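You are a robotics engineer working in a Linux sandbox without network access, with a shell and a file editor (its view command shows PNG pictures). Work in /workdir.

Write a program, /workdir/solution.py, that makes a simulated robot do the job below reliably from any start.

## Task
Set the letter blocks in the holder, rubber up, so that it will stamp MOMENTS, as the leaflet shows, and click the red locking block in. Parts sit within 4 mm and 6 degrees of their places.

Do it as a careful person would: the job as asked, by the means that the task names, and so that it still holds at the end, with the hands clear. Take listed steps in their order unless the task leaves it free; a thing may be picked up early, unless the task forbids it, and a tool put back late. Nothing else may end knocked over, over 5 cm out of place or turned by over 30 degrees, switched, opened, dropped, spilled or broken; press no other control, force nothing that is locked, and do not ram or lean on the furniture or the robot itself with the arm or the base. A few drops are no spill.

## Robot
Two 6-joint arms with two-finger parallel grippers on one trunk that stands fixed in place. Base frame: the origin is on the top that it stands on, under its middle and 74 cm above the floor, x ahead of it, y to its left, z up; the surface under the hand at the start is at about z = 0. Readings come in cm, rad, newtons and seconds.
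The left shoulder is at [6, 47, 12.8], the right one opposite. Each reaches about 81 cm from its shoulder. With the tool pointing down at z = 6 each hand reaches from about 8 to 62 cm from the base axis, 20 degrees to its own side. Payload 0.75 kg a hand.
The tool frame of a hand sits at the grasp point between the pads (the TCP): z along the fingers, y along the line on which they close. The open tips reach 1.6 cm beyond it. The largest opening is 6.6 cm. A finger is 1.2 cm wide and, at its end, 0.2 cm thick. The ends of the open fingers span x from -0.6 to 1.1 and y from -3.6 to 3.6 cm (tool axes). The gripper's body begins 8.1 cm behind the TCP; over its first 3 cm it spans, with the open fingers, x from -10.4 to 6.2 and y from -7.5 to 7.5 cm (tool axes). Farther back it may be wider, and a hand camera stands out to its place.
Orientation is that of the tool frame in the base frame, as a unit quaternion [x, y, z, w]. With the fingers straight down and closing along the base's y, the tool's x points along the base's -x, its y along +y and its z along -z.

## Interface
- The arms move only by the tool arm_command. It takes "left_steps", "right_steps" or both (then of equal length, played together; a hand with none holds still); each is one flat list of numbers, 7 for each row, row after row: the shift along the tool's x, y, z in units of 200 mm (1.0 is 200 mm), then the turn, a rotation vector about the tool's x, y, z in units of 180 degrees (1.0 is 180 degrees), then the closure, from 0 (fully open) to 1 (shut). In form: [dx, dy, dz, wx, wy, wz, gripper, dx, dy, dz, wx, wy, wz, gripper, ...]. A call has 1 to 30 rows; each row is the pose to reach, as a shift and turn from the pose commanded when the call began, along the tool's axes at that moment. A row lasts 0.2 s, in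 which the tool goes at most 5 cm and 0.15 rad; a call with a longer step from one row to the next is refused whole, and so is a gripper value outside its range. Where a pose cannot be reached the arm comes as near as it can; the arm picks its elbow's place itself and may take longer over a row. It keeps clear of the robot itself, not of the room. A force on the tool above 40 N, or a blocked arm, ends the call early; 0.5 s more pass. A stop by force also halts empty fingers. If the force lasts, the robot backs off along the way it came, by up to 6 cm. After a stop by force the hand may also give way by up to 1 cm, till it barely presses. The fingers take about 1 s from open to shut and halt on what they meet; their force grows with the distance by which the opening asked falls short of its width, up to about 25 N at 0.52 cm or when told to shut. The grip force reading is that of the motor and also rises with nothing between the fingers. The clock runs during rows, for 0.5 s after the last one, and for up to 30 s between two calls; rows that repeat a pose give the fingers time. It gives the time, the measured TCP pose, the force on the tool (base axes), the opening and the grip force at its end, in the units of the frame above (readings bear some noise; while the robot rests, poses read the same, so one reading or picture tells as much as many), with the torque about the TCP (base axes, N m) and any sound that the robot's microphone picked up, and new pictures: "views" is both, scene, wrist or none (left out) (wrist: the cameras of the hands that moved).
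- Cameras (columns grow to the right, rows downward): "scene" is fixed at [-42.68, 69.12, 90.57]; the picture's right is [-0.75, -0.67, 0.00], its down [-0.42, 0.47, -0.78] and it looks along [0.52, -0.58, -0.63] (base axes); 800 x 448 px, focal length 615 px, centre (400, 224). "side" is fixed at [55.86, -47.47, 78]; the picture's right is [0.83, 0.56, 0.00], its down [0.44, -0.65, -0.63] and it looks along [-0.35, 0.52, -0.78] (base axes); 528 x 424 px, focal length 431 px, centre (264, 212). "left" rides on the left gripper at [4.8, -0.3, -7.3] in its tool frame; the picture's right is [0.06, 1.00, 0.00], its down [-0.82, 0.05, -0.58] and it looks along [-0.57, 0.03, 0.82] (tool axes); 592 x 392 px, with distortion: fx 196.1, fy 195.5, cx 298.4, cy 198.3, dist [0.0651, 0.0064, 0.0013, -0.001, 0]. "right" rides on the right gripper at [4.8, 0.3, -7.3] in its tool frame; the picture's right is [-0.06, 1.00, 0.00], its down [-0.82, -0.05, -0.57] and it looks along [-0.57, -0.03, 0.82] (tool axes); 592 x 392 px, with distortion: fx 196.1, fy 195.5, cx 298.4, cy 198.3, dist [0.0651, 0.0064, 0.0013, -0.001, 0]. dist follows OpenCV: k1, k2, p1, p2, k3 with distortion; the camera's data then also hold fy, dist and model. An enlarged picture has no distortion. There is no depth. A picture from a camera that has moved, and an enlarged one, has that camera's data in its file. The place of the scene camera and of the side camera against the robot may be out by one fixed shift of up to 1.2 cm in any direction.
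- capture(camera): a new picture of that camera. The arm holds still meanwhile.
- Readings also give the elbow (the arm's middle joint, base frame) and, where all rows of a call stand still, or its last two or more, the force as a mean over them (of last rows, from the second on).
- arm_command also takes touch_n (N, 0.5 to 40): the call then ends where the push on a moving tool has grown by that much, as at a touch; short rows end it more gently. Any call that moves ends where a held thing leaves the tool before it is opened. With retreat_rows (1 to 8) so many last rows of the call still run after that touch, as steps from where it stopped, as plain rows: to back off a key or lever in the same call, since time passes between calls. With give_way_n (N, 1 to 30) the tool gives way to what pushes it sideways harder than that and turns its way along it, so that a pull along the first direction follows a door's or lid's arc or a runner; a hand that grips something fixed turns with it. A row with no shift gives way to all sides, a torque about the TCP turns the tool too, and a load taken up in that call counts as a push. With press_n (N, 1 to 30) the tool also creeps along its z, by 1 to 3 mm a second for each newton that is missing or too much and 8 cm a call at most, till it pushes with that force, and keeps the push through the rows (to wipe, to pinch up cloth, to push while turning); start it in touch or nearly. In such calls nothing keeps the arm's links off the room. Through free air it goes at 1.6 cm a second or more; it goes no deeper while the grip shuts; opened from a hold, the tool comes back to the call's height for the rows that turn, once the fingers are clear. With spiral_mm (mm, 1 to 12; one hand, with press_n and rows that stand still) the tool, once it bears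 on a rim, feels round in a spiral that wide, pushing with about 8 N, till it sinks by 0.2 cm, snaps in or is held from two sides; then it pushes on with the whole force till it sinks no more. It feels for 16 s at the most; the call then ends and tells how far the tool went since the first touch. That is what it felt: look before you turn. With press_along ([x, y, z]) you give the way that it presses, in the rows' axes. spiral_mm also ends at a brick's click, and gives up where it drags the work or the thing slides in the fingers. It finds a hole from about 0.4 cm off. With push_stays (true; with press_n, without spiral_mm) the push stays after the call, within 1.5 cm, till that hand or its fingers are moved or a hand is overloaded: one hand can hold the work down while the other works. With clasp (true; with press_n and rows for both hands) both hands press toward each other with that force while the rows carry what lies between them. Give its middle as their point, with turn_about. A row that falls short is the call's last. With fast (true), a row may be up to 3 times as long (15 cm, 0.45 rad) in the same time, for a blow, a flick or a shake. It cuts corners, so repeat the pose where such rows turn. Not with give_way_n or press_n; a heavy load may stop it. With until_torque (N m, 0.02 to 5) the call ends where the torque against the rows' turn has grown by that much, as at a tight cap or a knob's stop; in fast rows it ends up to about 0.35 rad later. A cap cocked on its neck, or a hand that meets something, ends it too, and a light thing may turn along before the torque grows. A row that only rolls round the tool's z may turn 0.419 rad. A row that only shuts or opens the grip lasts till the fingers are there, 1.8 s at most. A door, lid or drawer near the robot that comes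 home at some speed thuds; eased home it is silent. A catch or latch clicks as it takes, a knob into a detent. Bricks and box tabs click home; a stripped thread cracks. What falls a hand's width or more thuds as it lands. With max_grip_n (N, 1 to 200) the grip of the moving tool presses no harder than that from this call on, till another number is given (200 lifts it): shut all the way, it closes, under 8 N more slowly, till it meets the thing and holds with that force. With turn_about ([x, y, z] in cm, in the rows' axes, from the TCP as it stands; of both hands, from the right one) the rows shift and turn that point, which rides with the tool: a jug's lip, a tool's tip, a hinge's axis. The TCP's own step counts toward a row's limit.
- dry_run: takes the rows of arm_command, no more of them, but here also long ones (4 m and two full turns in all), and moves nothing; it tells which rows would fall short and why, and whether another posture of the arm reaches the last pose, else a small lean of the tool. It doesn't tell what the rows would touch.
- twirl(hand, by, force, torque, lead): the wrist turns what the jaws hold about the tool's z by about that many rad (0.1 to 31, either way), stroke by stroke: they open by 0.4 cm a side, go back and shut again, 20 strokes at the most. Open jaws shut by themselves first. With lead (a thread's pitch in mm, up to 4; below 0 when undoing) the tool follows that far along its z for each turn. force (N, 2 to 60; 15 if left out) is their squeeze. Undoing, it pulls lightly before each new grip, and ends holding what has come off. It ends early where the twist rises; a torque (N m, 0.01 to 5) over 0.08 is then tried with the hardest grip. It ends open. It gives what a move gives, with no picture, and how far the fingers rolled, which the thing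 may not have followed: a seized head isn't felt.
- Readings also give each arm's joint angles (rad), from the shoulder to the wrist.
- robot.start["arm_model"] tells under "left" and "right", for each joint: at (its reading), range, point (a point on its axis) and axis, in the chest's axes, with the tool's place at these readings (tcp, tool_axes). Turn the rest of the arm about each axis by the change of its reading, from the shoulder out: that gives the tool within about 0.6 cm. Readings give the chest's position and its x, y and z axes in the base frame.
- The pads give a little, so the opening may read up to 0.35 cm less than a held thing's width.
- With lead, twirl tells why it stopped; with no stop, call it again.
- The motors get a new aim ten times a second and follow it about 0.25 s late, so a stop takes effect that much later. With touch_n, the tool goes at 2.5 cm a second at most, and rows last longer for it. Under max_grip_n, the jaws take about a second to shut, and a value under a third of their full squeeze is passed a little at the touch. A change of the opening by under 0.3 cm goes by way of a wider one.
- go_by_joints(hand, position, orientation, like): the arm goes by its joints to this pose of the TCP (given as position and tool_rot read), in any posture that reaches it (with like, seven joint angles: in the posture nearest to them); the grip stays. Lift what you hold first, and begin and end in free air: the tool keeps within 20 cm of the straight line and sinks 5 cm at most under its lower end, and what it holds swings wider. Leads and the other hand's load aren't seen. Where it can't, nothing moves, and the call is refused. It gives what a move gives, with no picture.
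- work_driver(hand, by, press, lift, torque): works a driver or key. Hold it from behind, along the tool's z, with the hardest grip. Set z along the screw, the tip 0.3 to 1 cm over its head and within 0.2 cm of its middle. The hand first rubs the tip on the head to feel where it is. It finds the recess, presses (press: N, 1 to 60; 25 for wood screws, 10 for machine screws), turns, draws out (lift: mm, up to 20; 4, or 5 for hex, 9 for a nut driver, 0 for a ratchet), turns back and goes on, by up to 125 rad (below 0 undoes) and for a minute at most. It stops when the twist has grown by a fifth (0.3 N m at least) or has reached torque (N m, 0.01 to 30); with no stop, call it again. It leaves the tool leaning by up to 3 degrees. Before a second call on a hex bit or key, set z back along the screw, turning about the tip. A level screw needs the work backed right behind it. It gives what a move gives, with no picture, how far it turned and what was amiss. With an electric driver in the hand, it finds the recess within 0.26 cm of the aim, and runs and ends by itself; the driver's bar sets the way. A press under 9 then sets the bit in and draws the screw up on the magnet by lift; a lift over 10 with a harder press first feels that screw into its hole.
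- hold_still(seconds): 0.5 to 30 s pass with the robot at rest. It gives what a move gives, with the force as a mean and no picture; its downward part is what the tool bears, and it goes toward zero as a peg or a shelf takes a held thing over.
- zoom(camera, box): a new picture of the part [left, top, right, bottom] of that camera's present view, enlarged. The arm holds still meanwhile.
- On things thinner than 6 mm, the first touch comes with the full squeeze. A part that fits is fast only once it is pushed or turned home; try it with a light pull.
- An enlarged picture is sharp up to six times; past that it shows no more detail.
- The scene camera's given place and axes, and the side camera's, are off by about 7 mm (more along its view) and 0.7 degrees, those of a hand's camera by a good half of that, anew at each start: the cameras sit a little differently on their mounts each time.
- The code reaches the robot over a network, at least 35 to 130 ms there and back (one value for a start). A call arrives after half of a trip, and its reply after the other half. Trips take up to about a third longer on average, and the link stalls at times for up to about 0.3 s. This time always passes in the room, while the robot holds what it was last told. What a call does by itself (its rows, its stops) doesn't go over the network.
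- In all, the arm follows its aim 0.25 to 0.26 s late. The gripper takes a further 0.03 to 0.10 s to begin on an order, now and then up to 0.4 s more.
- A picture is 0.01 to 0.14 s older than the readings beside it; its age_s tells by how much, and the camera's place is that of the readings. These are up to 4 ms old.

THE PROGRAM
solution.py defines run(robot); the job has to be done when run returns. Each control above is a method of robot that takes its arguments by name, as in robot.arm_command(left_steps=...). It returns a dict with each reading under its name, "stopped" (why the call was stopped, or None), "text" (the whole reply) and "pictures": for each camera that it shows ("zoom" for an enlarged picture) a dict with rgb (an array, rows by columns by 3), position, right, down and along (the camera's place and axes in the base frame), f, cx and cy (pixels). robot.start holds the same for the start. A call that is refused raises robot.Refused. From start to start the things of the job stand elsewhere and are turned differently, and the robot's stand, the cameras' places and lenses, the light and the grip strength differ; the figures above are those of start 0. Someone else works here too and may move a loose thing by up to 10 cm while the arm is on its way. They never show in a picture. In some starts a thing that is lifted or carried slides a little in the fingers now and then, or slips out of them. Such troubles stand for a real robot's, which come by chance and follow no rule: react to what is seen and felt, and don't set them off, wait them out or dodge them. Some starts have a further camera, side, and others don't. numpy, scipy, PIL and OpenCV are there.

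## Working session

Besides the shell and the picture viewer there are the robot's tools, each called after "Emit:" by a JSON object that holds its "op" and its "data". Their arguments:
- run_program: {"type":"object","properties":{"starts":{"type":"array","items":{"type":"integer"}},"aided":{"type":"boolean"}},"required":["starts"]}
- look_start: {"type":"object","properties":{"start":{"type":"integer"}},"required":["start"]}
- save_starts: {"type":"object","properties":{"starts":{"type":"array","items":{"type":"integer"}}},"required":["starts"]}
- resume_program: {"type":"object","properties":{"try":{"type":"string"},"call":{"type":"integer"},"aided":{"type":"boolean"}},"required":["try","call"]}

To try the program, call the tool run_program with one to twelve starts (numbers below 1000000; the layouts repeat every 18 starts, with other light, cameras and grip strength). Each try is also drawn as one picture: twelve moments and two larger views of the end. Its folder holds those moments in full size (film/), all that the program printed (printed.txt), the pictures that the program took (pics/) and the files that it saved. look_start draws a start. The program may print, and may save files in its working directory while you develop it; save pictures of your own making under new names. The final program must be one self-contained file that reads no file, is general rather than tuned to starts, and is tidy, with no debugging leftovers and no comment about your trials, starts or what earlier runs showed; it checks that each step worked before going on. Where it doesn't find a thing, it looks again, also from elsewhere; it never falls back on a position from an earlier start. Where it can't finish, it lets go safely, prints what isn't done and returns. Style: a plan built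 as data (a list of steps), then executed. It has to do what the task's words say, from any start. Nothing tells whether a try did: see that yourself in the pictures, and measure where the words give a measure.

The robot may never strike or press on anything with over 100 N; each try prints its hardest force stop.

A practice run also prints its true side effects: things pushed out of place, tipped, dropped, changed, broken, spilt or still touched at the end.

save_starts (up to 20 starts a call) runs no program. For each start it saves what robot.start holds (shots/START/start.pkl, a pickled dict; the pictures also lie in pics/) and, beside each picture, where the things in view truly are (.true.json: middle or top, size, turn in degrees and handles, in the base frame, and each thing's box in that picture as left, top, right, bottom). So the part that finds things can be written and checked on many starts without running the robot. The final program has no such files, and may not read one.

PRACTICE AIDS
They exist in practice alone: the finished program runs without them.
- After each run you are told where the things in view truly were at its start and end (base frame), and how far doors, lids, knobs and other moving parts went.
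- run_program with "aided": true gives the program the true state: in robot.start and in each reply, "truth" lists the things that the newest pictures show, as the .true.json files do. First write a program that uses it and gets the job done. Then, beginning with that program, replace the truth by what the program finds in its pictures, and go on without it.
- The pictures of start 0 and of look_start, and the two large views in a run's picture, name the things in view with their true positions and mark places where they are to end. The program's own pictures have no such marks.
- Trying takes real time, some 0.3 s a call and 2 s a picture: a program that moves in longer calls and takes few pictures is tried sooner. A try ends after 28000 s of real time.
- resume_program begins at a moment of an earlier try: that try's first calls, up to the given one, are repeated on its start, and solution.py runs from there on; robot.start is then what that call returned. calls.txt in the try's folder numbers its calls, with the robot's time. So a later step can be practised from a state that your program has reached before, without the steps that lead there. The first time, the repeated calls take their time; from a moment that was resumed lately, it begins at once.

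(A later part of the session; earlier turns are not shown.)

```bash
cd /workdir/dev; cat p25_colour.py p30_picture.py p35_hand.py p40_holder.py p45_block.py
```

```text
# ---------------------------------------------------------------- colours

# Tint of each lit surface under white light: log(red / green), log(blue / green). S and R are neutral.
TINTS = {"M": (0.39, 0.18), "O": (0.13, -0.61), "E": (-0.32, -0.31), "N": (-0.27, 0.29), "T": (0.36, -0.43),
         "A": (0.17, 0.36), "red": (0.85, -0.03), "holder": (0.32, -0.20), "board": (-0.18, 0.27)}


def tint(rgb):
    logs = np.log(rgb + 8)
    return logs[..., ::2] - logs[..., 1:2]


def likeness(name, rgb):
    """How much each colour looks like the named surface, from 0 to 1, whatever the shade."""
    shade = tint(rgb)
    if name not in TINTS:
        return np.exp(-np.sum(shade ** 2, axis=-1) / 0.16 ** 2) * np.clip((rgb.max(axis=-1) - 40) / 25, 0, 1)
    wanted = np.array(TINTS[name], np.float32)
    depth = shade @ wanted / (wanted @ wanted)
    aside = np.linalg.norm(shade - depth[..., None] * wanted, axis=-1)
    leeway = 0.05 + length(wanted) * np.clip(depth, 0, 2) * np.interp(rgb.max(axis=-1), (55, 95), (0.5, 0.2))
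    return np.exp(-(aside / leeway) ** 2) * np.clip((depth - 0.25) / 0.25, 0, 1)


def ground_likeness(rgb, seen, window, names=("board", "table")):
    """How much each pixel looks like the named grounds round it."""
    tones = np.dstack([tint(rgb), np.log(rgb.sum(axis=-1) + 24)])
    result = np.zeros(rgb.shape[:2], np.float32)
    for name in names:
        weight = np.float32(likeness(name, rgb) * seen) ** 2
        alike = weight
        for _ in range(3):
            share = cv2.blur(alike, (window, window))
            usual = cv2.blur(tones * alike[..., None], (window, window)) / (share[..., None] + 1e-6)
            apart = tones - usual
            light = apart[..., 2] / np.where(apart[..., 2] > 0, 0.2, 0.45)
            match = np.exp(-np.sum(apart[..., :2] ** 2, axis=-1) / 0.1 ** 2 - light ** 2)
            alike = weight * np.float32(match + 0.02)
        result = np.maximum(result, match * np.clip(share / (cv2.blur(np.float32(seen), (window, window)) + 1e-6) / 0.12 - 1, 0, 1))
    return result


def edge_likeness(name, inner, outer):
    """How well the colours on the two sides of an edge suit what the model has on its inner side."""
    if name == "any":
        return np.ones(inner.shape[:-1])
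    if name == "dark":
        return np.clip((outer.max(axis=-1) - inner.max(axis=-1)) / 8, 0, 1)
    return 0.15 + 0.85 * likeness(name, inner) * (1 - 0.4 * likeness(name, outer))


def white_balance(pictures):
    """Gains that turn the table, the commonest bright surface, into a neutral light grey."""
    colours = np.vstack([rgb[:rgb.shape[0] // 2:4, ::4].reshape(-1, 3) for rgb in pictures]).astype(np.float32)
    bright = colours[colours.min(axis=1) >= np.percentile(colours.min(axis=1), 80)]
    return 170 / np.median(bright, axis=0)

# ---------------------------------------------------------------- pictures and edge fitting

class Picture:
    """A picture with its lens and the pose of its camera."""

    def __init__(self, data, balance=(1, 1, 1)):
        self.rgb = data["rgb"].astype(np.float32) * np.float32(balance)
        self.height, self.width = self.rgb.shape[:2]
        axes = np.column_stack([data["right"], data["down"], data["along"]])
        self.pose = self.given = make_pose(Rotation.from_matrix(axes).as_matrix(), data["position"])
        self.focal = np.array([data["f"], data.get("fy", data["f"])])
        self.centre = np.array([data["cx"], data["cy"]]) - 0.5
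        self.lens = np.array(data["dist"], float) if data.get("dist") is not None else np.zeros(5)
        self.fingers, self.boxes = None, []

    @property
    def eye(self):
        return self.pose[:3, 3]

    def project(self, points):
        local = (points - self.eye) @ self.pose[:3, :3]
        plane = np.clip(local[..., :2] / np.maximum(local[..., 2:], 1e-3), -4, 4)
        if self.lens.any():
            k1, k2, p1, p2, _ = self.lens
            x, y = plane[..., 0], plane[..., 1]
            r2 = x * x + y * y
            gain = 1 + k1 * r2 + k2 * r2 * r2
            plane = np.stack([x * gain + 2 * p1 * x * y + p2 * (r2 + 2 * x * x),
                              y * gain + p1 * (r2 + 2 * y * y) + 2 * p2 * x * y], axis=-1)
        return plane * self.focal + self.centre

    def sees(self, points, border=3):
        """Which points lie in the frame and behind neither the fingers nor one of the boxes."""
        pixels = self.project(points)
        seen = ((points - self.eye) @ self.pose[:3, 2] > 1) & (pixels > border).all(axis=-1)
        seen &= (pixels[..., 0] < self.width - 1 - border) & (pixels[..., 1] < self.height - 1 - border)
        for box in self.boxes:
            seen &= ~box_hides(self.eye, points, *box)
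        return seen & ~self.fingers(points) if self.fingers else seen

    def sample(self, pixels, image=None):
        flat = np.float32(pixels).reshape(-1, 2)
        padded = np.resize(flat, (-(-max(len(flat), 1) // 512), 512, 2))
        values = cv2.remap(self.rgb if image is None else image, padded, None, cv2.INTER_LINEAR,
                           borderMode=cv2.BORDER_REPLICATE)
        return values.reshape(-1, 3)[:len(flat)].reshape(pixels.shape[:-1] + (3,))

    def scale(self, point):
        """Pixels to the cm at a point."""
        return self.focal[0] / max((point - self.eye) @ self.pose[:3, 2], 1.0)


@dataclass
class Edges:
    """Points on the edges of a model, with each edge's direction, its outer side and what lies on its inner side."""
    points: np.ndarray
    along: np.ndarray
    outward: np.ndarray
    inside: np.ndarray

    @staticmethod
    def line(start, end, outward, inside, spacing):
        start, end = np.asarray(start, float), np.asarray(end, float)
        count = max(2, round(length(end - start) / spacing))
        points = start + np.outer((np.arange(count) + 0.5) / count, end - start)
        return Edges(points, np.tile(unit(end - start), (count, 1)), np.tile(np.asarray(outward, float), (count, 1)),
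                     np.full(count, inside, dtype=object))

    @staticmethod
    def join(parts):
        return Edges(*(np.concatenate([getattr(part, name) for part in parts])
                       for name in ("points", "along", "outward", "inside")))

    def where(self, keep):
        return Edges(self.points[keep], self.along[keep], self.outward[keep], self.inside[keep])


@dataclass
class Fit:
    pose: np.ndarray
    support: float = 0.0
    count: int = 0
    information: np.ndarray = field(default_factory=lambda: np.zeros((6, 6)))
    merit: float = 0.0
    kind: object = None


def edge_candidates(picture, pixels, normals, inside, reach):
    """The best few edges across each point: their offsets in pixels, and how well each suits the model."""
    step = max(0.7, reach / 28)
    offsets = np.arange(-math.ceil(reach / step) - 4, math.ceil(reach / step) + 5) * step
    line = pixels[:, None] + offsets[:, None] * normals[:, None]
    beside = normals[:, None, ::-1] * (-1.3, 1.3)
    colours = (picture.sample(line - beside) + picture.sample(line) + picture.sample(line + beside)) / 3
    smooth = (colours[:, :-2] + 2 * colours[:, 1:-1] + colours[:, 2:]) / 4
    change = (smooth[:, 2:] - smooth[:, :-2]) / (smooth.mean(axis=(1, 2))[:, None, None] + 30)
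    strength = np.linalg.norm(change, axis=2) + np.linalg.norm(change - change.mean(axis=2, keepdims=True), axis=2)
    left, middle, right = strength[:, :-2], strength[:, 1:-1], strength[:, 2:]
    weight = np.where((middle >= left) & (middle > right), middle ** 2 / (middle ** 2 + 0.09 ** 2), 0)
    for name in set(inside):
        rows = inside == name
        weight[rows] *= edge_likeness(name, smooth[rows, :-4], smooth[rows, 4:])
    place = offsets[3:-3] + step * 0.5 * (left - right) / np.minimum(left - 2 * middle + right, -1e-6)
    best = np.argsort(-weight, axis=1)[:, :4]
    return np.take_along_axis(place, best, 1), np.take_along_axis(weight, best, 1)


def edge_slopes(picture, model, pose):
    """A model's visible edge points: pixels, outward normals, what is inside, and how the pose moves them."""
    edges = model(apply(invert(pose), picture.eye), picture.scale(pose[:3, 3]))
    edges = edges.where(picture.sees(apply(pose, edges.points)))
    hops = np.linalg.norm(np.diff(picture.project(apply(pose, edges.points)), axis=0), axis=1)
    edges = edges.where(np.flatnonzero(np.diff(np.r_[-3, 0, np.cumsum(hops)] // 2.5)[:len(edges.points)]))
    points = apply(pose, edges.points)
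    pixels = picture.project(points)
    lens = np.stack([picture.project(points + 0.01 * axis) - pixels for axis in np.eye(3)], axis=2) / 0.01
    normals = unit(np.einsum("nij,nj->ni", lens, edges.along @ pose[:3, :3].T))[:, ::-1] * (-1, 1)
    slope = np.einsum("ni,nij->nj", normals, lens)
    facing = np.where(np.sum(slope * (edges.outward @ pose[:3, :3].T), axis=1) < 0, -1, 1)[:, None]
    slope = slope * facing
    return pixels, normals * facing, edges.inside, np.hstack([slope, np.cross(points - pose[:3, 3], slope)])


def fit_edges(picture, model, pose, spread):
    """Fit a model's pose to a picture. spread is the first guess's standard deviation (6 values) or covariance."""
    covariance = np.diag(np.square(spread)) if np.ndim(spread) == 1 else spread
    root, prior = np.linalg.cholesky(covariance), np.linalg.inv(covariance)
    guess, information = pose, None
    for stage in ("search", "scan", "polish"):
        pixels, normals, inside, jacobian = edge_slopes(picture, model, pose)
        if len(pixels) < 12:
            return Fit(guess)
        doubt = math.sqrt(np.mean(np.sum((jacobian @ root) ** 2, axis=1)))
        offsets, weights = edge_candidates(picture, pixels, normals, inside, 5 if stage == "polish" else min(2.5 * doubt + 4, 90))
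        drawn, share = difference(pose, guess), min(1.0, 30 / len(pixels))
        if stage == "search":
            width = max(0.3 * doubt, 1.5)
            trials = np.random.default_rng(0).normal(size=(1500 if doubt > 3 else 50, 6)) @ root.T
        else:
            width = 1.5
            weakest = root @ np.linalg.eigh(root.T @ information @ root)[1]
            ways = np.vstack([weakest[:, :2].T, pose[:3, :3].T @ np.eye(3, 6) * np.sqrt(np.diag(covariance)[:3].max())])
            trials = np.linspace(-3, 3, 121 if stage == "scan" else 0)[:, None, None] * ways
        trials = np.vstack([np.zeros(6), trials.reshape(-1, 6)])
        some = slice(None, None, len(pixels) // 150 + 1 if stage == "search" else 1)
        gaps = (np.float32(offsets[some]) - np.float32(trials @ jacobian[some].T)[:, :, None]) / np.float32(width)
        merit = (np.float32(weights[some]) / (1 + gaps ** 2)).max(axis=2).mean(axis=1)
        step = trials[np.argmax(merit - 0.002 * np.einsum("ni,ij,nj->n", trials + drawn, prior, trials + drawn))]
        for width in np.geomspace(width, 0.7, 14):
            gaps = offsets - (jacobian @ step)[:, None]
            pull = weights * np.exp(-0.5 * (gaps / (1.5 * width)) ** 2)
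            pull *= share / width ** 2 / (pull.sum(axis=1, keepdims=True) + 0.15)
            information = (jacobian.T * pull.sum(axis=1)) @ jacobian
            step = step + np.linalg.solve(information + prior, jacobian.T @ (pull * gaps).sum(axis=1) - prior @ (drawn + step))
        pose = nudged(pose, step)
    gaps = offsets - (jacobian @ step)[:, None]
    return Fit(pose, float((weights * np.exp(-0.5 * (gaps / 1.2) ** 2)).max(axis=1).mean()), len(pixels), information)


# ---------------------------------------------------------------- the hand's shape

OPEN_GAP, TIP = 6.6, 1.6

# One finger in the tool's frame, with y counted from its pad: the outline that the hand's camera sees.
FINGER_OUTLINE = np.array([[-0.5, 0, TIP], [0.5, 0, TIP], [0.5, 0.15, TIP], [1.65, 2.1, -3.5], [2.9, 2.2, -4.9],
                           [2.9, 9, -4.9], [-3.6, 9, -7], [-3.6, 0.5, -7], [-2.75, 0.55, -5]])


def both_fingers(points, gap):
    return [(points + gap / 2 * Y) * (1, side, 1) for side in (-1, 1)]


def finger_edges(gap):
    lines = []
    for outline, inward in zip(both_fingers(FINGER_OUTLINE, gap), (Y, -Y)):
        far, near, outer, knuckle, root = outline[[0, 1, 2, 3, -1]]
        lines += [Edges.line(far + 0.1 * X, near - 0.1 * X, inward, "dark", 0.05),
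                  Edges.line(outer, outer + 0.3 * (knuckle - outer), X, "dark", 0.1),
                  Edges.line(far, far + 0.2 * (root - far), inward, "dark", 0.15)]
    return lambda eye, scale: Edges.join(lines)


def finger_screen(picture, tool, gap):
    """A test for what the fingers hide in a picture from the hand's own camera."""
    mask = np.zeros((picture.height, picture.width), np.uint8)
    for outline in both_fingers(FINGER_OUTLINE, gap):
        shape = [np.int32(picture.project(apply(tool, outline)))]
        cv2.fillPoly(mask, shape, 1)
        cv2.polylines(mask, shape, True, 1, round(picture.focal[0] / 25))

    def hides(points):
        pixels = np.clip(picture.project(points), 0, (picture.width - 1, picture.height - 1)).astype(int)
        beside = np.abs((points - tool[:3, 3]) @ tool[:3, 1]) > gap / 2 + 0.25
        return beside & (mask[pixels[..., 1], pixels[..., 0]] > 0)
    return hides

# ---------------------------------------------------------------- the holder and its board

# The holder's frame lies on the table under its middle: x runs to the end of the first letter, y to the leaflet.
HOLDER = np.array([11.4, 2.75])
CHANNEL = np.array([10.2, 1.55])
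RIM, FLOOR, BOARD_TOP = 2.9, 1.8, 0.6
BOARD_MIDDLE, BOARD = np.array([0.0, 4.5]), np.array([32.0, 13.5])


def on_holder(holder, pose):
    return bool(np.all(np.abs((invert(holder) @ pose)[:2, 3]) < HOLDER + 0.3))


def rectangle_sides(middle, half, trim):
    """For each side of a level rectangle: its two ends, less trim, and its outward normal."""
    for axis, sign in itertools.product((0, 1), (-1, 1)):
        normal, along = sign * np.eye(3)[axis], np.eye(3)[1 - axis] * (half[1 - axis] - trim[1 - axis])
        centre = np.r_[middle, 0] + normal * half[axis]
        yield centre - along, centre + along, normal


def holder_edges(eye, scale):
    lines = []
    for start, end, normal in rectangle_sides((0, 0), HOLDER, (0.3, 0.3)):
        spacing = 0.15 if normal[0] else 0.3
        facing = (eye - start) @ normal
        if facing > 0.8:
            lines.append(Edges.line(start + RIM * Z, end + RIM * Z, Z, "dark", spacing))
        elif facing < 0:
            lines.append(Edges.line(start + RIM * Z, end + RIM * Z, normal, "holder", spacing))
    for start, end, normal in rectangle_sides((0, 0), CHANNEL, (0.2, 0.2)):
        spacing = 0.15 if normal[0] else 0.3
        if (start - eye) @ normal > 0.6:
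            lines.append(Edges.line(start + RIM * Z, end + RIM * Z, normal, "dark", spacing))
            if normal[0]:
                lines.append(Edges.line(start + FLOOR * Z, end + FLOOR * Z, -normal, "dark", spacing))
        else:
            lines.append(Edges.line(start + RIM * Z, end + RIM * Z, -normal, "any", spacing))
    return Edges.join(lines)


def board_edges(eye, scale):
    return Edges.join([Edges.line(start + BOARD_TOP * Z, end + BOARD_TOP * Z, normal, "board", 0.6)
                       for start, end, normal in rectangle_sides(BOARD_MIDDLE, BOARD, (0.5, 0.5))])


def bench_edges(eye, scale):
    return Edges.join([holder_edges(eye, scale), board_edges(eye, scale)])


# ---------------------------------------------------------------- the blocks

# A block's frame lies in the middle of its body: x along the row, y to the letter's head, z to the marked face.
WIDTHS = {"M": 3.1, "O": 2.7, "E": 2.2, "N": 2.5, "T": 2.4, "S": 2.0, "A": 2.8, "R": 2.4, "red": 2.0}
RUBBER, ROUNDING = 0.25, 0.1

# Outlines of the rubber letters as x, y, x, y, ... in 0.1 mm, with the rubber on their left.
OUTLINES = {
    "M": [[-125, -115, -80, -115, -78, 45, -19, -115, 19, -115, 78, 45, 80, -115, 125, -115, 125, 115, 52, 115, 0, -42,
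           -52, 115, -125, 115]],
    "O": [[-25, 114, -62, 98, -88, 67, -104, 22, -104, -22, -88, -67, -62, -98, -25, -114, 25, -114, 62, -98, 88, -67,
           104, -22, 104, 22, 88, 67, 62, 98, 25, 114],
          [-14, 76, 14, 76, 40, 61, 55, 35, 60, 0, 55, -35, 40, -61, 14, -76, -14, -76, -40, -61, -55, -35, -60, 0,
           -55, 35, -40, 61]],
    "E": [[-74, 115, -74, 78, 38, 78, 38, 20, -66, 20, -66, -16, 38, -16, 38, -78, -80, -78, -80, -115, 80, -115, 80, 115]],
    "N": [[-95, 115, -95, -115, -41, -115, 54, 52, 54, -115, 95, -115, 95, 115, 41, 115, -54, -52, -54, 115]],
    "T": [[-88, 115, -88, 78, -22, 78, -22, -115, 22, -115, 22, 78, 88, 78, 88, 115]],
    "S": [[-18, 115, -42, 105, -59, 82, -64, 57, -34, 54, -25, 71, -10, 79, 12, 79, 28, 68, 31, 45, 14, 30, -46, 8,
           -62, -8, -70, -34, -68, -69, -50, -98, -20, -114, 23, -114, 56, -92, 69, -52, 38, -48, 26, -71, 12, -78,
           -18, -78, -32, -66, -36, -48, -28, -33, 48, 3, 62, 28, 65, 60, 55, 89, 38, 107, 17, 115]],
    "A": [[-28, 115, -109, -115, -62, -115, -43, -59, 43, -59, 62, -115, 109, -115, 28, 115], [0, 68, 31, -21, -31, -21]],
    "R": [[-18, 115, -52, 106, -75, 80, -83, 46, -75, 14, -60, -6, -41, -19, -91, -115, -46, -115, -2, -28, 47, -28,
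           47, -115, 91, -115, 91, 115], [-15, 78, 47, 78, 47, 10, 0, 10, -30, 26, -39, 50, -32, 68]],
    "red": [],
}
CORNERS = np.array(list(itertools.product((-1, 1), repeat=3)), float)
FACES = np.vstack([np.eye(3), -np.eye(3)])
HALF_TURN, OVERTURN = make_pose(turn(math.pi * Z)), make_pose(turn(math.pi * X))


class Kind:
    """The shape of one sort of block."""

    def __init__(self, name):
        self.name = name
        self.half = np.array([WIDTHS[name] / 2, 1.5, 1.25 if name == "red" else 1.3])
        self.twins = [np.eye(4), HALF_TURN] if name in ("O", "N", "red") else [np.eye(4)]
        self.outlines = [np.c_[np.reshape(outline, (-1, 2)) / 100, np.full(len(outline) // 2, self.half[2])]
                         for outline in OUTLINES[name]]
        strokes = [Edges.line(start, end, np.cross(unit(end - start), Z), "dark", 0.09)
                   for outline in self.outlines for start, end in zip(outline, np.roll(outline, -1, axis=0))]
        self.letter = Edges.join(strokes) if strokes else None

    def box(self, pose):
        return pose @ make_pose(position=RUBBER / 2 * Z), self.half + RUBBER / 2 * Z

    def lowest(self, pose):
        return pose[2, 3] - np.abs(pose[2, :3]) @ self.half

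    def edges(self, eye, scale):
        lines, core = [], self.half - ROUNDING
        for axis, first, second in itertools.product(range(3), (-1, 1), (-1, 1)):
            along, one, other = np.eye(3)[axis], first * np.eye(3)[axis - 1], second * np.eye(3)[axis - 2]
            middle = (one + other) * core
            facing = sorted((unit(eye - middle) @ one, unit(eye - middle) @ other))
            if facing[0] > 0.2:
                normal, inside = unit(one + other), "any"
            elif facing[0] < 0 < facing[1]:
                normal, inside = unit(np.cross(along, eye - middle)), self.name
                normal = normal * np.sign(normal @ (one + other))
            else:
                continue
            middle, reach = middle + ROUNDING * normal, along * (core[axis] - 0.1)
            lines.append(Edges.line(middle - reach, middle + reach, normal, inside, 0.09))
        if self.letter and unit(eye - self.half * Z)[2] > 0.25:
            rise = RUBBER * (np.sum((eye - self.letter.points) * self.letter.outward, axis=1) < 0)
            lines.append(replace(self.letter, points=self.letter.points + np.outer(rise, Z)))
        return Edges.join(lines)


KINDS = {name: Kind(name) for name in WIDTHS}
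```

```bash
cd /workdir/dev; cat p47_sight.py p48_ident.py p55_calibration.py p60_scene.py
```

```text
# ---------------------------------------------------------------- finding blocks in a picture

# The ways a block can lie: marked face up, on one of four sides, or marked face down.
LIES = [np.eye(3), *(turn(sign * axis * 90 * DEG) for axis in (X, Y) for sign in (1, -1)), turn(math.pi * X)]
LOOKALIKE = 0.45  # how much of a match the holder's own wood and red mark can account for


class Patch:
    """The part of a picture round a place, as seen straight on, for trying out poses of a block."""

    def __init__(self, picture, place, slack, fineness=6):
        self.eye, self.place, self.fineness = picture.eye, place, fineness
        self.middle, self.slack, rim = round(2.8 * fineness), round(slack * fineness), round(1.5 * fineness)
        ahead = unit(place - self.eye)
        right = unit(np.cross(picture.pose[:3, 1], ahead))
        self.axes = np.column_stack([right, np.cross(ahead, right), ahead])
        steps = np.arange(-self.middle - self.slack - rim, self.middle + self.slack + rim + 1) / self.fineness
        points = place + steps[None, :, None] * self.axes[:, 0] + steps[:, None, None] * self.axes[:, 1]
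        blurred = cv2.GaussianBlur(picture.rgb, (0, 0), max(0.3 * picture.scale(place) / self.fineness, 0.1))
        rgb, seen = picture.sample(picture.project(points), blurred), picture.sees(points)
        ground = ground_likeness(rgb, seen, 8 * self.fineness)
        self.rgb, self.seen, self.ground = (image[rim:-rim, rim:-rim] for image in (rgb, seen, ground))
        self.darkness, self.bodies = np.float32(4 - np.log(self.rgb.max(axis=2) + 20)), {}

    def body(self, kind):
        """For each pixel, from -1 to 1, whether it shows the body of such a block."""
        if kind not in self.bodies:
            self.bodies[kind] = np.float32(np.where(self.seen, likeness(kind.name, self.rgb) * (2 - self.ground) - 1, -0.1))
        return self.bodies[kind]

    def suggests(self, kind):
        return (self.body(kind)[self.slack + 6:-self.slack - 6, self.slack + 6:-self.slack - 6] > -0.05).mean() > 0.1

    def stencil(self, shapes, hull):
        image, outlines = np.zeros((3 * (2 * self.middle + 1),) * 2, np.uint8), []
        for shape in shapes:
            local = (shape - self.eye) @ self.axes
            pixels = local[:, :2] / local[:, 2:] * length(self.place - self.eye) * self.fineness
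            outlines.append(np.int32(np.round((3 * (pixels + self.middle) + 1) * 8)))
        cv2.fillPoly(image, [cv2.convexHull(outlines[0])] if hull else outlines, 255, cv2.LINE_8, 3)
        return cv2.resize(image, None, fx=1 / 3, fy=1 / 3, interpolation=cv2.INTER_AREA).astype(np.float32) / 255

    def match(self, kind, rotation):
        """The best place for a block turned so: how much it explains (about 1 for a clear view), and its pose."""
        def total(image, stencil):
            return cv2.matchTemplate(image, stencil, cv2.TM_CCORR)

        pose = make_pose(rotation, self.place)
        corners = apply(pose, CORNERS * (kind.half - 0.06))
        body = self.stencil([corners], True)
        if kind.outlines and unit(self.eye - self.place) @ rotation[:, 2] > 0.25:
            face = self.stencil([corners[1::2]], True)
            letter = self.stencil([apply(pose, outline + 0.6 * RUBBER * Z) for outline in kind.outlines], False)
            pattern = face * (letter - np.sum(face * letter) / face.sum())
            spread = total(self.darkness ** 2 + 0.01, face) - total(self.darkness, face) ** 2 / face.sum()
            alike = total(self.darkness, pattern) / np.sqrt(np.maximum(spread, 1e-3) * np.sum(pattern * letter) + 1e-6)
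            merit = total(self.body(kind), body * (1 - letter)) + 2 * face.sum() * (alike - 0.4)
        else:
            merit = total(self.body(kind), body)
        _, best, _, corner = cv2.minMaxLoc(merit)
        ray = self.place - self.eye + self.axes[:, :2] @ (np.array(corner) - self.slack) / self.fineness
        return best / (3 * self.fineness) ** 2, make_pose(rotation, self.eye + ray * (self.place - self.eye)[2] / ray[2])

    def best(self, kind, lie, step):
        return max((self.match(kind, turn(yaw * DEG * Z) @ lie) for yaw in range(0, 360, step)), key=lambda one: one[0])

    def improve(self, kind, match):
        """Tip and turn a match while that makes it better."""
        for angle in (12, 12, 6, 4):
            for axis in (X, -X, Y, -Y, Z, -Z):
                match = max(match, self.match(kind, turn(angle * DEG * axis) @ match[1][:3, :3]), key=lambda one: one[0])
        return match


class Spot:
    """A place with a loose thing: for each kind of block that it may be, how well that matches, and its pose."""

    def __init__(self, guesses):
        self.guesses = guesses

    @property
    def best(self):
        kind = max(self.guesses, key=lambda kind: self.guesses[kind][0])
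        return kind, *self.guesses[kind]


def novelty(picture, points, holder):
    """For level points: how unlike the ground behind them they look in a picture, and how far to trust that."""
    rgb, seen, ray = picture.sample(picture.project(points)), picture.sees(points), points - picture.eye
    behind = points + ray * ((BOARD_TOP - points[..., 2]) / ray[..., 2])[..., None]
    off_board = (np.abs(apply(invert(holder), behind)[..., :2] - BOARD_MIDDLE) - BOARD).max(axis=-1)
    known = np.maximum(ground_likeness(rgb, seen, 30, ["board"]) * (off_board < 1),
                       ground_likeness(rgb, seen, 30, ["table"]) * (off_board > -1))
    known[box_hides(picture.eye, behind, holder @ make_pose(position=RIM / 2 * Z), np.r_[HOLDER + 0.3, RIM / 2])] = 1
    clear = cv2.blur(np.float32(seen), (9, 9)) ** 2 * seen * np.clip(-unit(ray)[..., 2] - 0.5, 0, 1)
    return 1 - known, clear / np.sum(ray ** 2, axis=-1)


def spot_blocks(pictures, holder, allowed):
    """The spots that wide pictures show where allowed(points) holds, and on the holder."""
    points = lattice(np.arange(-10, 62, 1 / 3), np.arange(-56, 56, 1 / 3), 2.2)[:, :, 0]
    novel, weights = map(np.array, zip(*(novelty(picture, points, holder) for picture in pictures)))
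    novel = np.float32(np.sum(novel * weights, axis=0) / (weights.sum(axis=0) + 1e-6))
    strength = (cv2.GaussianBlur(novel, (0, 0), 2.4) - cv2.GaussianBlur(novel, (0, 0), 7.5) / 2) * allowed(points)
    peaks = (strength >= cv2.dilate(strength, np.ones((9, 9)))) & (strength > 0.12)
    cells = []
    for cell in sorted(zip(*np.nonzero(peaks | (strength > 0.3))), key=lambda cell: -strength[cell]):
        if all(math.dist(cell, other) > 7 for other in cells):
            cells.append(cell)
    for place in apply(holder, lattice(np.arange(-10, 10.1, 2.5), 0, 2.2).reshape(-1, 3)):
        cells.append(np.unravel_index(np.linalg.norm(points - place, axis=-1).argmin(), strength.shape))
    spots = []
    for cell in cells:
        views = weights[:, cell[0], cell[1]].copy()
        views[np.argsort(-views)[2:]] = 0
        patches = {Patch(picture, points[cell], 1.5): view / views.sum() for picture, view in zip(pictures, views) if view}
        guesses = {}
        for kind in KINDS.values():
            if any(patch.suggests(kind) for patch in patches):
                matches = [(share, *patch.best(kind, LIES[0], 18)) for patch, share in patches.items()]
                merit, pose = sum(share * merit for share, merit, _ in matches), max(matches, key=lambda one: one[:2])[2]
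                guesses[kind] = merit - LOOKALIKE * on_holder(holder, pose), pose
        if guesses:
            spots.append(Spot(guesses))
    kept = []
    for spot in sorted(spots, key=lambda spot: -spot.best[1]):
        if all(length((spot.best[2] - other.best[2])[:2, 3]) > 1.8 for other in kept):
            kept.append(spot)
    return kept


def top_face(pose):
    return FACES[np.argmax(FACES @ pose[2, :3])]


def tilt_of(pose):
    """The angle by which a block is off lying flat on a face."""
    return math.acos(min(np.abs(pose[2, :3]).max(), 1))


def facing(picture, pose, normal):
    """How squarely a picture sees the face of a block that has this normal."""
    return unit(picture.eye - pose[:3, 3] - 1.3 * normal) @ normal


def rib_strength(picture, pose):
    """How strongly the face that the pose of a locking block turns to +z shows stripes half a cm apart."""
    ys = np.arange(-1.25, 1.25, 0.025)
    points = apply(pose, lattice(np.linspace(-0.55, 0.55, 23), ys, KINDS["red"].half[2])[:, :, 0])
    shade = np.log(picture.sample(picture.project(points))[..., 0] + 8).mean(axis=0)
    waves = np.abs(np.fft.rfft(shade - np.polyval(np.polyfit(ys, shade, 3), ys))) / len(ys)
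    return float(np.mean(waves[[5, 10, 15]]) / (np.median(waves[2:20]) + 0.001))


def refit(picture, kind, pose, spread):
    """Fit a block closely, starting from a pose near its own."""
    fit = fit_edges(picture, kind.edges, pose, spread)
    fit = fit_edges(picture, kind.edges, fit.pose, np.array(spread) * 0.4 ** np.ndim(spread))
    fit.kind, fit.merit = kind, Patch(picture, fit.pose[:3, 3], 0.1, 16).match(kind, fit.pose[:3, :3])[0]
    return fit


def recognise(picture, wanted, place, slack):
    """Fits of the block that rests near a place in a close picture, of the wanted kind or another; the best first."""
    patch = Patch(picture, place, slack)
    rough = [(kind, patch.best(kind, lie, 10)) for kind in KINDS.values() if kind is wanted or patch.suggests(kind)
             for lie in (LIES if kind is wanted else LIES[:2])]
    rough += [(kind, patch.improve(kind, match)) for kind, match in rough if kind is wanted or match[0] > 0.3]
    rough.sort(key=lambda one: -one[1][0])
    fits = []
    for kind, (merit, pose) in rough:
        if merit > max(rough[0][1][0] - 0.4, 0.2):
            tipping = 0.1 if tilt_of(pose) > DEG else 0.015
            fits += [refit(picture, kind, pose @ twin, [0.25, 0.25, 0.4, tipping, tipping, 0.07])
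                     for twin in (np.eye(4), HALF_TURN)[:2 if kind.name == "S" else 1]]
    return sorted((fit for fit in fits if fit.merit > 0.4 and fit.support > 0.3),
                  key=lambda fit: 0.1 * (tilt_of(fit.pose) > 4 * DEG) - fit.merit - fit.support)


def read_marks(picture, fits, plain):
    """The fit that best suits the faces known to be plain, whose normals it adds to, and whether its mark is in view."""
    if fits[0].kind.name == "red":
        fits = [replace(fit, pose=fit.pose @ twin) for fit in fits[:1] for twin in (np.eye(4), OVERTURN)]
        fits.sort(key=lambda fit: -facing(picture, fit.pose, fit.pose[:3, 2]))
    best = fits[0]
    note("marks", round(facing(picture, best.pose, best.pose[:3, 2]), 2), round(rib_strength(picture, best.pose), 2)) if best.kind.name == "red" else None  # dev
    if facing(picture, best.pose, best.pose[:3, 2]) > 0.3 and (best.kind.letter or rib_strength(picture, best.pose) > 1.5):
        return best, True
    plain += [face for face in FACES @ best.pose[:3, :3].T if facing(picture, best.pose, face) > 0.35]
    return next((fit for fit in fits if all(fit.pose[:3, 2] @ face < 0.7 for face in plain)), best), False

# ---------------------------------------------------------------- calibration

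class Calibration:
    """A Kalman filter for the holder's place and, for each arm, its joints' offsets and its camera's seat."""
    HOLDER_DOUBT = [3.0, 3.0, 0.1]
    ARM_DOUBT = [0.02, 0.02, 0.02, 0.045, 0.045, 0.045, 0.4, 0.4, 0.4, 0.005, 0.005, 0.005]

    def __init__(self, arms):
        self.state = np.zeros(3 + 12 * len(arms))
        self.parts = {arm: slice(3 + 12 * index, 15 + 12 * index) for index, arm in enumerate(arms)}
        for arm, part in self.parts.items():
            arm.errors = self.state[part]
        self.loosen()

    def loosen(self):
        self.doubt = np.diag(np.square(self.HOLDER_DOUBT + self.ARM_DOUBT * len(self.parts)))

    def relax(self, shift):
        """Allow for the holder having slid by about this much, and for the joints' play."""
        self.doubt += np.diag([shift, shift, shift / 30] + ([0.002] * 6 + [0] * 6) * len(self.parts)) ** 2

    def holder(self, state=None):
        x, y, yaw = (self.state if state is None else state)[:3]
        return make_pose(turn(yaw * Z), (x, y, 0))

    def observe(self, picture, model, thing, least):
        """Fit a model that stands at thing(state), learn from it, and give the fit as the updated picture has it."""
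        arm, part = picture.arm, self.parts[picture.arm]
        expected, slope = thing(self.state), np.zeros((6, len(self.state)))
        for index in np.r_[0:3, part]:
            state = self.state + 1e-4 * (np.arange(len(self.state)) == index)
            seen = picture.pose @ invert(arm.camera(picture.joints, state[part])) @ thing(state)
            slope[:, index] = difference(seen, expected) / 1e-4
        lever = np.eye(6)
        lever[:3, 3:] = np.cross(np.eye(3), expected[:3, 3] - picture.eye).T
        spread = slope @ self.doubt @ slope.T + lever @ np.diag(np.repeat([0.07, 0.0025], 3) ** 2) @ lever.T
        fit = fit_edges(picture, model, expected, spread)
        if fit.support >= least:
            gain = self.doubt @ slope.T @ np.linalg.inv(spread)
            self.state += gain @ difference(fit.pose, expected)
            self.doubt += gain @ (np.linalg.inv(np.linalg.inv(spread) + fit.information) - spread) @ gain.T
            before = picture.pose
            arm.locate(picture)
            fit.pose = picture.pose @ invert(before) @ fit.pose
        return fit

    def observe_holder(self, picture, model=bench_edges):
        picture.arm.locate(picture)
        return self.observe(picture, model, self.holder, 0.35)

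    def observe_fingers(self, picture):
        arm = picture.arm
        arm.locate(picture)
        picture.fingers = None
        self.observe(picture, finger_edges(picture.gap),
                     lambda state: arm.linkage.forward(picture.joints + state[self.parts[arm]][:6]), 0.5)

    def start_afresh(self, pictures):
        """Find the holder without a guess, and the arms' errors with it."""
        guesses = sorted(((*find_holder(picture), picture) for picture in pictures), key=lambda guess: -guess[0])
        self.state[:3] = guesses[0][1]
        for _ in range(2):
            self.loosen()
            for picture in pictures:
                self.observe_fingers(picture)
            supports = [self.observe_holder(picture).support for _, _, picture in guesses]
        return supports


def find_holder(picture):
    """A first guess at the holder in a picture: the area it explains (cm2) and its x, y and heading."""
    xs, ys = np.arange(-8, 62, 0.5), np.arange(-52, 52, 0.5)
    points = lattice(xs, ys, 2.4)[:, :, 0]
    rgb, seen = picture.sample(picture.project(points)), picture.sees(points)
    seen &= unit(picture.eye - points)[..., 2] > 0.5
    wood, board = (np.float32((2 * likeness(name, rgb) - 1) * seen) for name in ("holder", "board"))
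    best = (-np.inf, None)
    for yaw in np.arange(-180, 0, 6) * DEG:
        local = lattice(*[np.arange(-16, 16.1, 0.5)] * 2, 0)[:, :, 0] @ turn(yaw * Z)
        beyond = (np.abs(local[..., :2]) - HOLDER).max(axis=-1)
        merit = sum(cv2.filter2D(image, -1, np.float32(stencil), borderType=cv2.BORDER_CONSTANT)
                    for image, stencil in ((wood, beyond < 0), (board, 0.5 * ((beyond > 1) & (beyond < 3)))))
        row, column = np.unravel_index(merit.argmax(), merit.shape)
        best = max(best, (merit.max() / 4, (xs[row], ys[column], yaw)), key=lambda guess: guess[0])
    return best


# ---------------------------------------------------------------- what stands on the table

ROW = ["M", "O", "M", "E", "N", "T", "S", "red"]
LOCK = ROW.index("red")
SURE = 0.35  # the match from which a spot is taken for a block

# In the holder's frame: the pose and half size of each fixed thing, and the clearance that a fingertip likes from it.
LEAFLET_FOOT = 22.9
BENCH = [(make_pose(position=(*BOARD_MIDDLE, 0)), np.r_[BOARD, BOARD_TOP], 0.4),
         (make_pose(position=(0, 0, RIM / 2)), np.r_[HOLDER, RIM / 2], 0.3),
         (make_pose(turn(-30 * DEG * X), (0, LEAFLET_FOOT, 0)) @ make_pose(position=(0, 4, 15)), np.array([29, 4, 16]), 1.3)]

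# The robot's own post and arm bases: middle, radius and height. The post's pole leans back.
PILLARS = [(np.zeros(2), 5.5, 4.8), (np.zeros(2), 3.5, 10.0),
           *((np.array([6, side * 47]), radius, top) for side in (-1, 1) for radius, top in ((10.8, 5.0), (9.0, 18.0)))]
POST = make_pose(position=4 * Z), np.array([3.5, 3.5, 6])
POLE_FOOT, POLE_AXIS, POLE_RADIUS = 4.5 * Z, unit(np.array([-0.2, 0, 1])), 2.3


def hand_points(gap):
    """Points on a hand in the tool's frame, and for each how much more clearance it likes than a fingertip."""
    finger = np.vstack([lattice(np.linspace(-1, 1, 3) * (0.55 + 0.35 * back), (0, 0.2 + 0.4 * back), TIP - back).reshape(-1, 3)
                        for back in (0, 0.6, 1.3, 2.2, 3.4, 5, 6.6)])
    body = [lattice((-3, 0, 3), np.linspace(-1, 1, 7) * max(5.5, gap / 2 + 4.2), (-8.1, -11)),
            lattice((4, 6.2), (-2, 0, 2), (-6.3, -8.5, -11)),
            lattice((-5, -7.7, -10.4), (-2.3, 0, 2.3), (-8.1, -10.5, -13)),
            lattice((-3.5, 0, 3.5), (-3.5, 0, 3.5), (-14, -17, -20, -23))]
    points = np.vstack(both_fingers(finger, gap) + [part.reshape(-1, 3) for part in body])
    return points, np.interp(-points[:, 2], (0, 8), (1, 2.5))


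class Scene:
    """The holder, the blocks seated in it (by slot, in its frame) and the loose things."""

    def __init__(self, calibration):
        self.calibration, self.surveyed, self.spots, self.seated = calibration, False, [], {}

    def loose(self, but=None):
        guesses = [spot.best for spot in self.spots if spot is not but]
        return [kind.box(pose) for kind, merit, pose in guesses if merit > SURE]

    def row(self, but=None):
        holder = self.calibration.holder()
        return [KINDS[ROW[slot]].box(holder @ pose) for slot, pose in self.seated.items() if slot != but]

    def gauge(self, gap, but=None, load=None, row=True):
        """A measure of how crowded a hand is at a pose: 0 with room all round, 1 where it touches something.

        but is a spot to leave out, load the points of a held block in the tool's frame; row counts the seated blocks.
        """
        points, liking = hand_points(gap)
        if load is not None:
            points, liking = np.vstack([points, load]), np.r_[liking, np.full(len(load), 1.5)]
        holder = self.calibration.holder()
        boxes = [(*box, 0.6) for box in self.loose(but) + (self.row() if row else [])]
        bench = [(holder @ pose, half, margin) for pose, half, margin in BENCH if self.surveyed]

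        def crowding(tool):
            placed = apply(tool, points)
            aside = np.linalg.norm(np.cross(placed - POLE_FOOT, POLE_AXIS), axis=1) - POLE_RADIUS
            rooms = [placed[:, 2] / 0.4, aside / 0.8]
            rooms += [cylinder_distance(placed, *pillar) / 0.7 for pillar in PILLARS if length(tool[:2, 3] - pillar[0]) < 32]
            near = [box for box in boxes if tool[2, 3] < 14 and length((tool - box[0])[:3, 3]) < 18]
            rooms += [box_distance(placed, pose, half) / margin for pose, half, margin in bench + near]
            return max(0.0, 1 - float(np.min(np.array(rooms) / liking)))
        return crowding

    def allows(self, points):
        """Where a loose block can lie."""
        local = apply(invert(self.calibration.holder()), points)
        clear = (local[..., 1] < LEAFLET_FOOT - 1) & (points[..., 0] > -6)
        for middle, radius, _ in PILLARS:
            clear &= np.linalg.norm(points[..., :2] - middle, axis=-1) > radius + 0.6
        return clear

    def resting_point(self, pose):
        """About where the middle of a block is that lies at this x and y: on the holder, the board or the table."""
        holder = self.calibration.holder()
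        on_board = np.all(np.abs((invert(holder) @ pose)[:2, 3] - BOARD_MIDDLE) < BOARD + 1)
        return np.r_[pose[:2, 3], 3.5 if on_holder(holder, pose) else 1.9 if on_board else 1.4]

    def span(self, slot):
        """The least and the most x in the holder for the middle of a slot's block, once its neighbours are packed."""
        half = WIDTHS[ROW[slot]] / 2
        later = [pose[0, 3] + WIDTHS[ROW[other]] / 2 for other, pose in self.seated.items() if other > slot]
        return max(later, default=-CHANNEL[0]) + half, CHANNEL[0] - sum(WIDTHS[name] for name in ROW[:slot]) - half

    def landing(self, slot):
        """The x at which to lower a slot's block: a little clear of its neighbours."""
        low, high = self.span(slot)
        if slot - 1 in self.seated:
            high = min(high, self.seated[slot - 1][0, 3] - (WIDTHS[ROW[slot - 1]] + WIDTHS[ROW[slot]]) / 2)
        return high - min(0.6, (high - low) / 2)

    def seat(self, slot):
        """Where a slot's block belongs in the holder: letters packed toward the first, the locking block at the far end."""
        kind = KINDS[ROW[slot]]
        x = self.span(slot)[0 if slot == LOCK else 1]
        return make_pose(position=(x, 0, FLOOR + kind.half[2]))
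```

```bash
cd /workdir/dev; cat p65_plan.py rec.py common.py sub.py
```

```text
# ---------------------------------------------------------------- choosing how to move

STANDOFF = 7.0  # from how far the hand comes straight at a block
ENTRY_ROLL = 10 * DEG  # how much a block leans as it enters the channel
PLAY = 1.4  # how much wider than a block the fingers open
LAST_GAP = 0.2  # how far the last letter is drawn back from the packed row, to share out the channel's spare length


def backed(tool, distance):
    return shifted(tool, -distance * tool[:3, 2])


def in_channel(kind, x, across, height, roll):
    """A block's pose in the holder's frame, given its near lower edge: across from the near wall, and its height."""
    return make_pose(turn(roll * X), (x, across - CHANNEL[1], height)) @ make_pose(position=(0, *kind.half[1:]))


def suits_channel(kind, grip):
    """Whether a block held so can go down to the holder's floor with the fingers above the rim."""
    tips = apply(grip, [(-0.55, 0, TIP), (0.55, 0, TIP)])
    return (abs(grip[1, 1]) > 0.97 and grip[2, 2] < -math.cos(32 * DEG) and np.abs(tips[:, 0]).min() < kind.half[0]
            and RIM - FLOOR + 0.05 < tips[:, 2].min() + kind.half[2] < 2 * kind.half[2] - 0.45)


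@dataclass
class Way:
    """A way to move a block: grip is the tool's pose in the block's frame, rest where it is put down, if not seated."""
    cost: float
    arm: Arm
    kind: Kind
    pose: np.ndarray
    grip: np.ndarray
    rest: np.ndarray = None

    @property
    def width(self):
        return 2 * self.kind.half[np.argmax(np.abs(self.grip[:3, 1]))]

    @property
    def load(self):
        return apply(invert(self.grip), lattice(*[(-1, 0, 1)] * 3).reshape(-1, 3) * self.kind.half)


class Planner:
    def __init__(self, arms, scene):
        self.arms, self.scene = arms, scene

    def strain(self, arm, poses, crowding):
        """The cost of having the tool at these poses; infinite if it can't be there."""
        if any(arm.linkage.solve(pose, 0.4) is None for pose in poses):
            return math.inf
        worst = max(crowding(pose) for pose in poses)
        reach = length(arm.linkage.chain(arm.linkage.solve(poses[0]))[1] - arm.linkage.shoulder)
        tight = any(arm.linkage.solve(pose, 1) is None for pose in poses)
        return math.inf if worst > 0.97 else 4 * worst ** 2 + 0.7 * tight + (max(reach - 45, 0) / 16) ** 2

    def route(self, arm, goal, load=None):
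        """Poses that lead to the goal in straight lines without meeting anything."""
        linkage, start, end = arm.linkage, arm.true_joints, arm.linkage.solve(goal)
        if end is None:
            raise NoWay(f"the {arm.name} arm can't reach a pose")
        crowding = self.scene.gauge(arm.gap, load=load)
        options = [[goal], [shifted(arm.pose, 3 * Z), shifted(goal, 3 * Z), goal]]
        for x, y, z in ((24, 24, 12), (26, 10, 13), (28, 36, 14), (16, 18, 13), (26, 22, 20)):
            via = linkage.solve(make_pose(upright(arm.side * 90 * DEG), (x, arm.side * y, z)))
            options.append([linkage.forward(np.r_[via[:5], joints[5]]) for joints in (start, end)] + [goal])
        usual, best = max(crowding(arm.pose), crowding(goal)), (math.inf, None)
        for poses in options:
            path = arm.path(poses, 2.0)
            if path is not None:
                worst = max(crowding(linkage.forward(joints)) for joints in path)
                if worst < max(usual, 0.85) + 0.05:
                    best = min(best, (max(worst - usual, 0) + len(path) / 200, poses), key=lambda one: one[0])
                if worst < usual + 0.05:
                    break
        if best[1] is None:
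            raise NoWay(f"the {arm.name} arm has no clear way")
        return best[1]

    def views(self, place, faces, eyes):
        """Arms and tool poses to look at a place from, best first: at one of the faces, and away from earlier eyes."""
        crowding, options = self.scene.gauge(OPEN_GAP), []
        for arm, heading, pitch in itertools.product(self.arms, range(0, 360, 30), (-25, -10, 8, 25)):
            tool = backed(make_pose(upright(heading * DEG) @ turn(-pitch * DEG * Y), place), 9)
            cost = self.strain(arm, [tool], crowding)
            if cost < math.inf:
                sight = unit((tool @ arm.mount)[:3, 3] - place)
                cost += 0.1 * abs(arm.linkage.solve(tool)[5] - arm.joints[5]) + 0.03 * max(-arm.side * place[1], 0)
                cost += sum(max(sight @ unit(eye - place) - 0.8, 0) * 6 for eye in eyes)
                cost -= 6 * max((min(sight @ face, 0.65) for face in faces), default=-abs(sight[2] - 0.87))
                options.append((cost, arm, tool))
        return [option[1:] for option in sorted(options, key=lambda option: option[0])]

    def grasps(self, kind, pose, spot, seating):
        """Ways to take hold of a block: for seating by its head and foot near the top, else deep and by any two sides."""
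        up, ways = pose[2, :3], []
        for axis in [1] if seating else np.flatnonzero(np.abs(up) < 0.6):
            crowding = self.scene.gauge(2 * kind.half[axis] + PLAY, but=spot)
            for side, pitch in itertools.product((-1, 1), range(-24, 25, 6) if seating else range(-48, 43, 6)):
                closing = side * np.eye(3)[axis]
                ahead = turn(pitch * DEG * closing) @ (-Z if seating else unit(up @ closing * closing - up))
                tip = np.array([0.4 * ahead[0], 0, 1.5 - kind.half[2] + 0.5 * abs(ahead[0])]) if seating else 0.2 * ahead
                grip = make_pose(np.column_stack([np.cross(closing, ahead), closing, ahead]), tip - TIP * ahead)
                tool = pose @ grip
                for arm in self.arms:
                    cost = self.strain(arm, [tool, backed(tool, 2), backed(tool, STANDOFF), shifted(tool, 2.5 * Z)], crowding)
                    if cost < math.inf:
                        ways.append(Way(cost + (pitch / (22 if seating else 60)) ** 2, arm, kind, pose, grip))
        return sorted(ways, key=lambda way: way.cost)

    def seating_strain(self, arm, kind, grip, slot):
        holder, seat = self.scene.calibration.holder(), self.scene.seat(slot)
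        tool = holder @ seat @ grip
        entry = [holder @ in_channel(kind, seat[0, 3] + aside, 0.2, RIM + above, ENTRY_ROLL) @ grip
                 for aside, above in ((0, 0), (-1.2, 3))]
        return self.strain(arm, [tool, backed(tool, 5), *entry], self.scene.gauge(3 + PLAY, row=False))

    def direct(self, kind, pose, spot, slot):
        """The best way to take a block straight to its seat."""
        ways = [replace(way, cost=way.cost + self.seating_strain(way.arm, kind, way.grip, slot))
                for twin in kind.twins if pose[2, 2] > 0.8 for way in self.grasps(kind, pose @ twin, spot, True)]
        return min((way for way in ways if way.cost < math.inf), key=lambda way: way.cost, default=None)

    def resting_places(self, spot, slot):
        """Free places on the board, the handiest for the arm nearest to the slot first."""
        holder, blocks = self.scene.calibration.holder(), self.scene.loose(spot)
        seat = (holder @ self.scene.seat(slot))[:3, 3]
        shoulder = min((arm.linkage.shoulder for arm in self.arms), key=lambda point: length(point - seat))
        places = []
        for local in lattice(np.arange(-27, 28, 3), np.arange(-6, 15, 2.5), BOARD_TOP).reshape(-1, 3):
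            place = apply(holder, local)
            room = min([length(pose[:2, 3] - place[:2]) - 2 for pose, _ in blocks] +
                       [box_distance(local, *BENCH[1][:2]), length(place[:2]) - 9, LEAFLET_FOOT - local[1] - 4])
            if room > 3.2:
                places.append((max(8 - room, 0) / 4 + (max(length((place - shoulder)[:2]) - 38, 0) / 14) ** 2, place))
        return sorted(places, key=lambda one: one[0])

    def put_downs(self, way, spot, places, top):
        """Ways to go on from a grasp by putting the block down with the given face, or nearly so, on top."""
        closing, ahead = way.grip[:3, 1], way.grip[:3, 2]
        crowding = self.scene.gauge(way.width + PLAY, but=spot)
        level = math.atan2(top @ way.grip[:3, 0], -top @ ahead)
        pitch = np.clip(level, -42 * DEG, 32 * DEG)
        if abs(top @ closing) > 0.3 or abs(level - pitch) > 21 * DEG:
            return
        ways = []
        for (cost, place), heading in itertools.product(places, range(0, 360, 45)):
            rotation = upright(heading * DEG) @ turn(pitch * Y) @ way.grip[:3, :3].T
            rest = make_pose(rotation, place + np.abs(rotation[2]) @ way.kind.half * Z)
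            tool = rest @ way.grip
            if way.arm.linkage.solve(tool, 0.4) is not None:
                spin = abs(way.arm.linkage.solve(tool)[5] - way.arm.true_joints[5])
                cost += way.cost + (abs(level - pitch) / (15 * DEG)) ** 2 + 0.03 * spin
                ways.append(replace(way, cost=cost, rest=rest))
        for other in sorted(ways, key=lambda other: other.cost)[:24]:
            tool = other.rest @ way.grip
            other.cost += self.strain(way.arm, [tool, backed(tool, STANDOFF), shifted(tool, 3 * Z)], crowding)
            if other.cost < math.inf:
                yield other

    def detour(self, kind, pose, spot, slot, righting):
        """The best way to put a block down elsewhere, turned toward upright if righting, so that the next move is open."""
        now = top_face(pose)
        tops = [face for face in FACES if face[2] == now[2] + 1] if righting else [now]
        places = self.resting_places(spot, slot)
        ways = []
        for top in tops:
            found = (list(self.put_downs(way, spot, places, top)) for way in self.grasps(kind, pose, spot, False))
            ways += itertools.chain(*itertools.islice(filter(None, found), 4))
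        best = None
        for way in sorted(ways, key=lambda way: way.cost)[:40]:
            if best and way.cost + 0.5 > best.cost:
                break
            lying = settled(kind, way.rest)
            onward = (self.direct(kind, lying, spot, slot) if lying[2, 2] > 0.8 else
                      way if righting else self.detour(kind, lying, spot, slot, True))
            if onward and not (best and best.cost < way.cost + onward.cost / 2):
                best = replace(way, cost=way.cost + onward.cost / 2)
        return best

    def way_out(self, way):
        """A way to put a held block down as it is: on a free place of the board, or else where it was taken from."""
        top = top_face(way.arm.pose @ invert(way.grip))
        ways = self.put_downs(way, None, self.resting_places(None, len(ROW) // 2), top)
        return min(ways, key=lambda other: other.cost, default=replace(way, rest=way.pose))

    def choose(self, kind, pose, spot, slot):
        """The way to bring a block to its seat or, failing that, nearer to it."""
        way = self.direct(kind, pose, spot, slot) if pose[2, 2] > 0.8 else self.detour(kind, pose, spot, slot, True)
        if way is None or way.cost > 4:
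            other = self.detour(kind, pose, spot, slot, False)
            way = other if other and (way is None or other.cost + 2 < way.cost) else way
        if way is None:
            raise NoWay(f"there is no way to take hold of {kind.name}")
        return way


def settled(kind, pose):
    """The pose in which a block comes to lie when let go on the board."""
    top = top_face(pose)
    righted = turn(unit(np.cross(pose[:3, :3] @ top, Z)) * tilt_of(pose)) @ pose[:3, :3]
    return make_pose(righted, (*pose[:2, 3], BOARD_TOP + np.abs(top) @ kind.half))


NOTES = []
CLOCK = [None]


def note(*words, fit=None, holder=None, picture=None):
    log = CLOCK[0].log if CLOCK[0] else []
    text = f"[{len(log) - 1}] " + " ".join(str(word) for word in words).replace("np.float64", "").replace("'", "")
    shown = fit or holder
    if shown is not None and picture is not None:
        model = fit.kind.edges if fit else bench_edges
        edges = model(apply(invert(shown.pose), picture.eye), 10)
        points = apply(shown.pose, edges.points)
        NOTES.append((text, len(log) - 1, picture.project(points[picture.sees(points)]).astype(np.float32), shown.pose, (picture.arm.name, picture.arm.balance, picture.pose, picture.tool, picture.gap, picture.boxes)))
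    else:
        NOTES.append((text, len(log) - 1, None, None, None))


class Recorder:
    def __init__(self, robot):
        self._robot, self.start, self.Refused, self.log = robot, robot.start, robot.Refused, [("start", {}, robot.start)]

    def __getattr__(self, name):
        def call(**arguments):
            try:
                reply = getattr(self._robot, name)(**arguments)
            except self.Refused as refusal:
                self.log.append((name, arguments, str(refusal)))
                raise
            self.log.append((name, arguments, reply))
            return reply
        return call


plain_run = run


def run(robot):
    import pickle, builtins
    np.set_printoptions(linewidth=200, suppress=True, precision=3)
    robot = CLOCK[0] = Recorder(robot)
    globals()["print"] = lambda *words: (note("PRINT", *words), builtins.print(f"[{len(robot.log) - 1}]", *words))
    try:
        plain_run(robot)
    finally:
        builtins.print("sounds:", *[f"{i}:{r['heard']}" for i, (_, _, r) in enumerate(robot.log) if isinstance(r, dict) and r.get("heard")])
        pickle.dump(robot.log, open("log.pkl", "wb"))
        pickle.dump(NOTES, open("notes.pkl", "wb"))
        open("notes.txt", "w").write("\n".join(one[0] for one in NOTES) + "\n")
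import os; os.environ["OMP_NUM_THREADS"]=os.environ["OPENBLAS_NUM_THREADS"]="1"
import pickle,numpy as np,glob,os,sys
np.set_printoptions(linewidth=200,suppress=True,precision=3)
def src(*names): return ''.join(open(f'/workdir/dev/{n}.py').read() for n in names)
def parts(upto='p99'): return ''.join(open(f).read() for f in sorted(glob.glob('/workdir/dev/p[0-9][0-9]_*.py')) if os.path.basename(f)[:3]<=upto)
def sub(f,*pairs):
    s=open('/workdir/dev/'+f).read()
    for a,b in pairs:
        assert s.count(a)>=1,(f,a)
        s=s.replace(a,b)
    open('/workdir/dev/'+f,'w').write(s)
```

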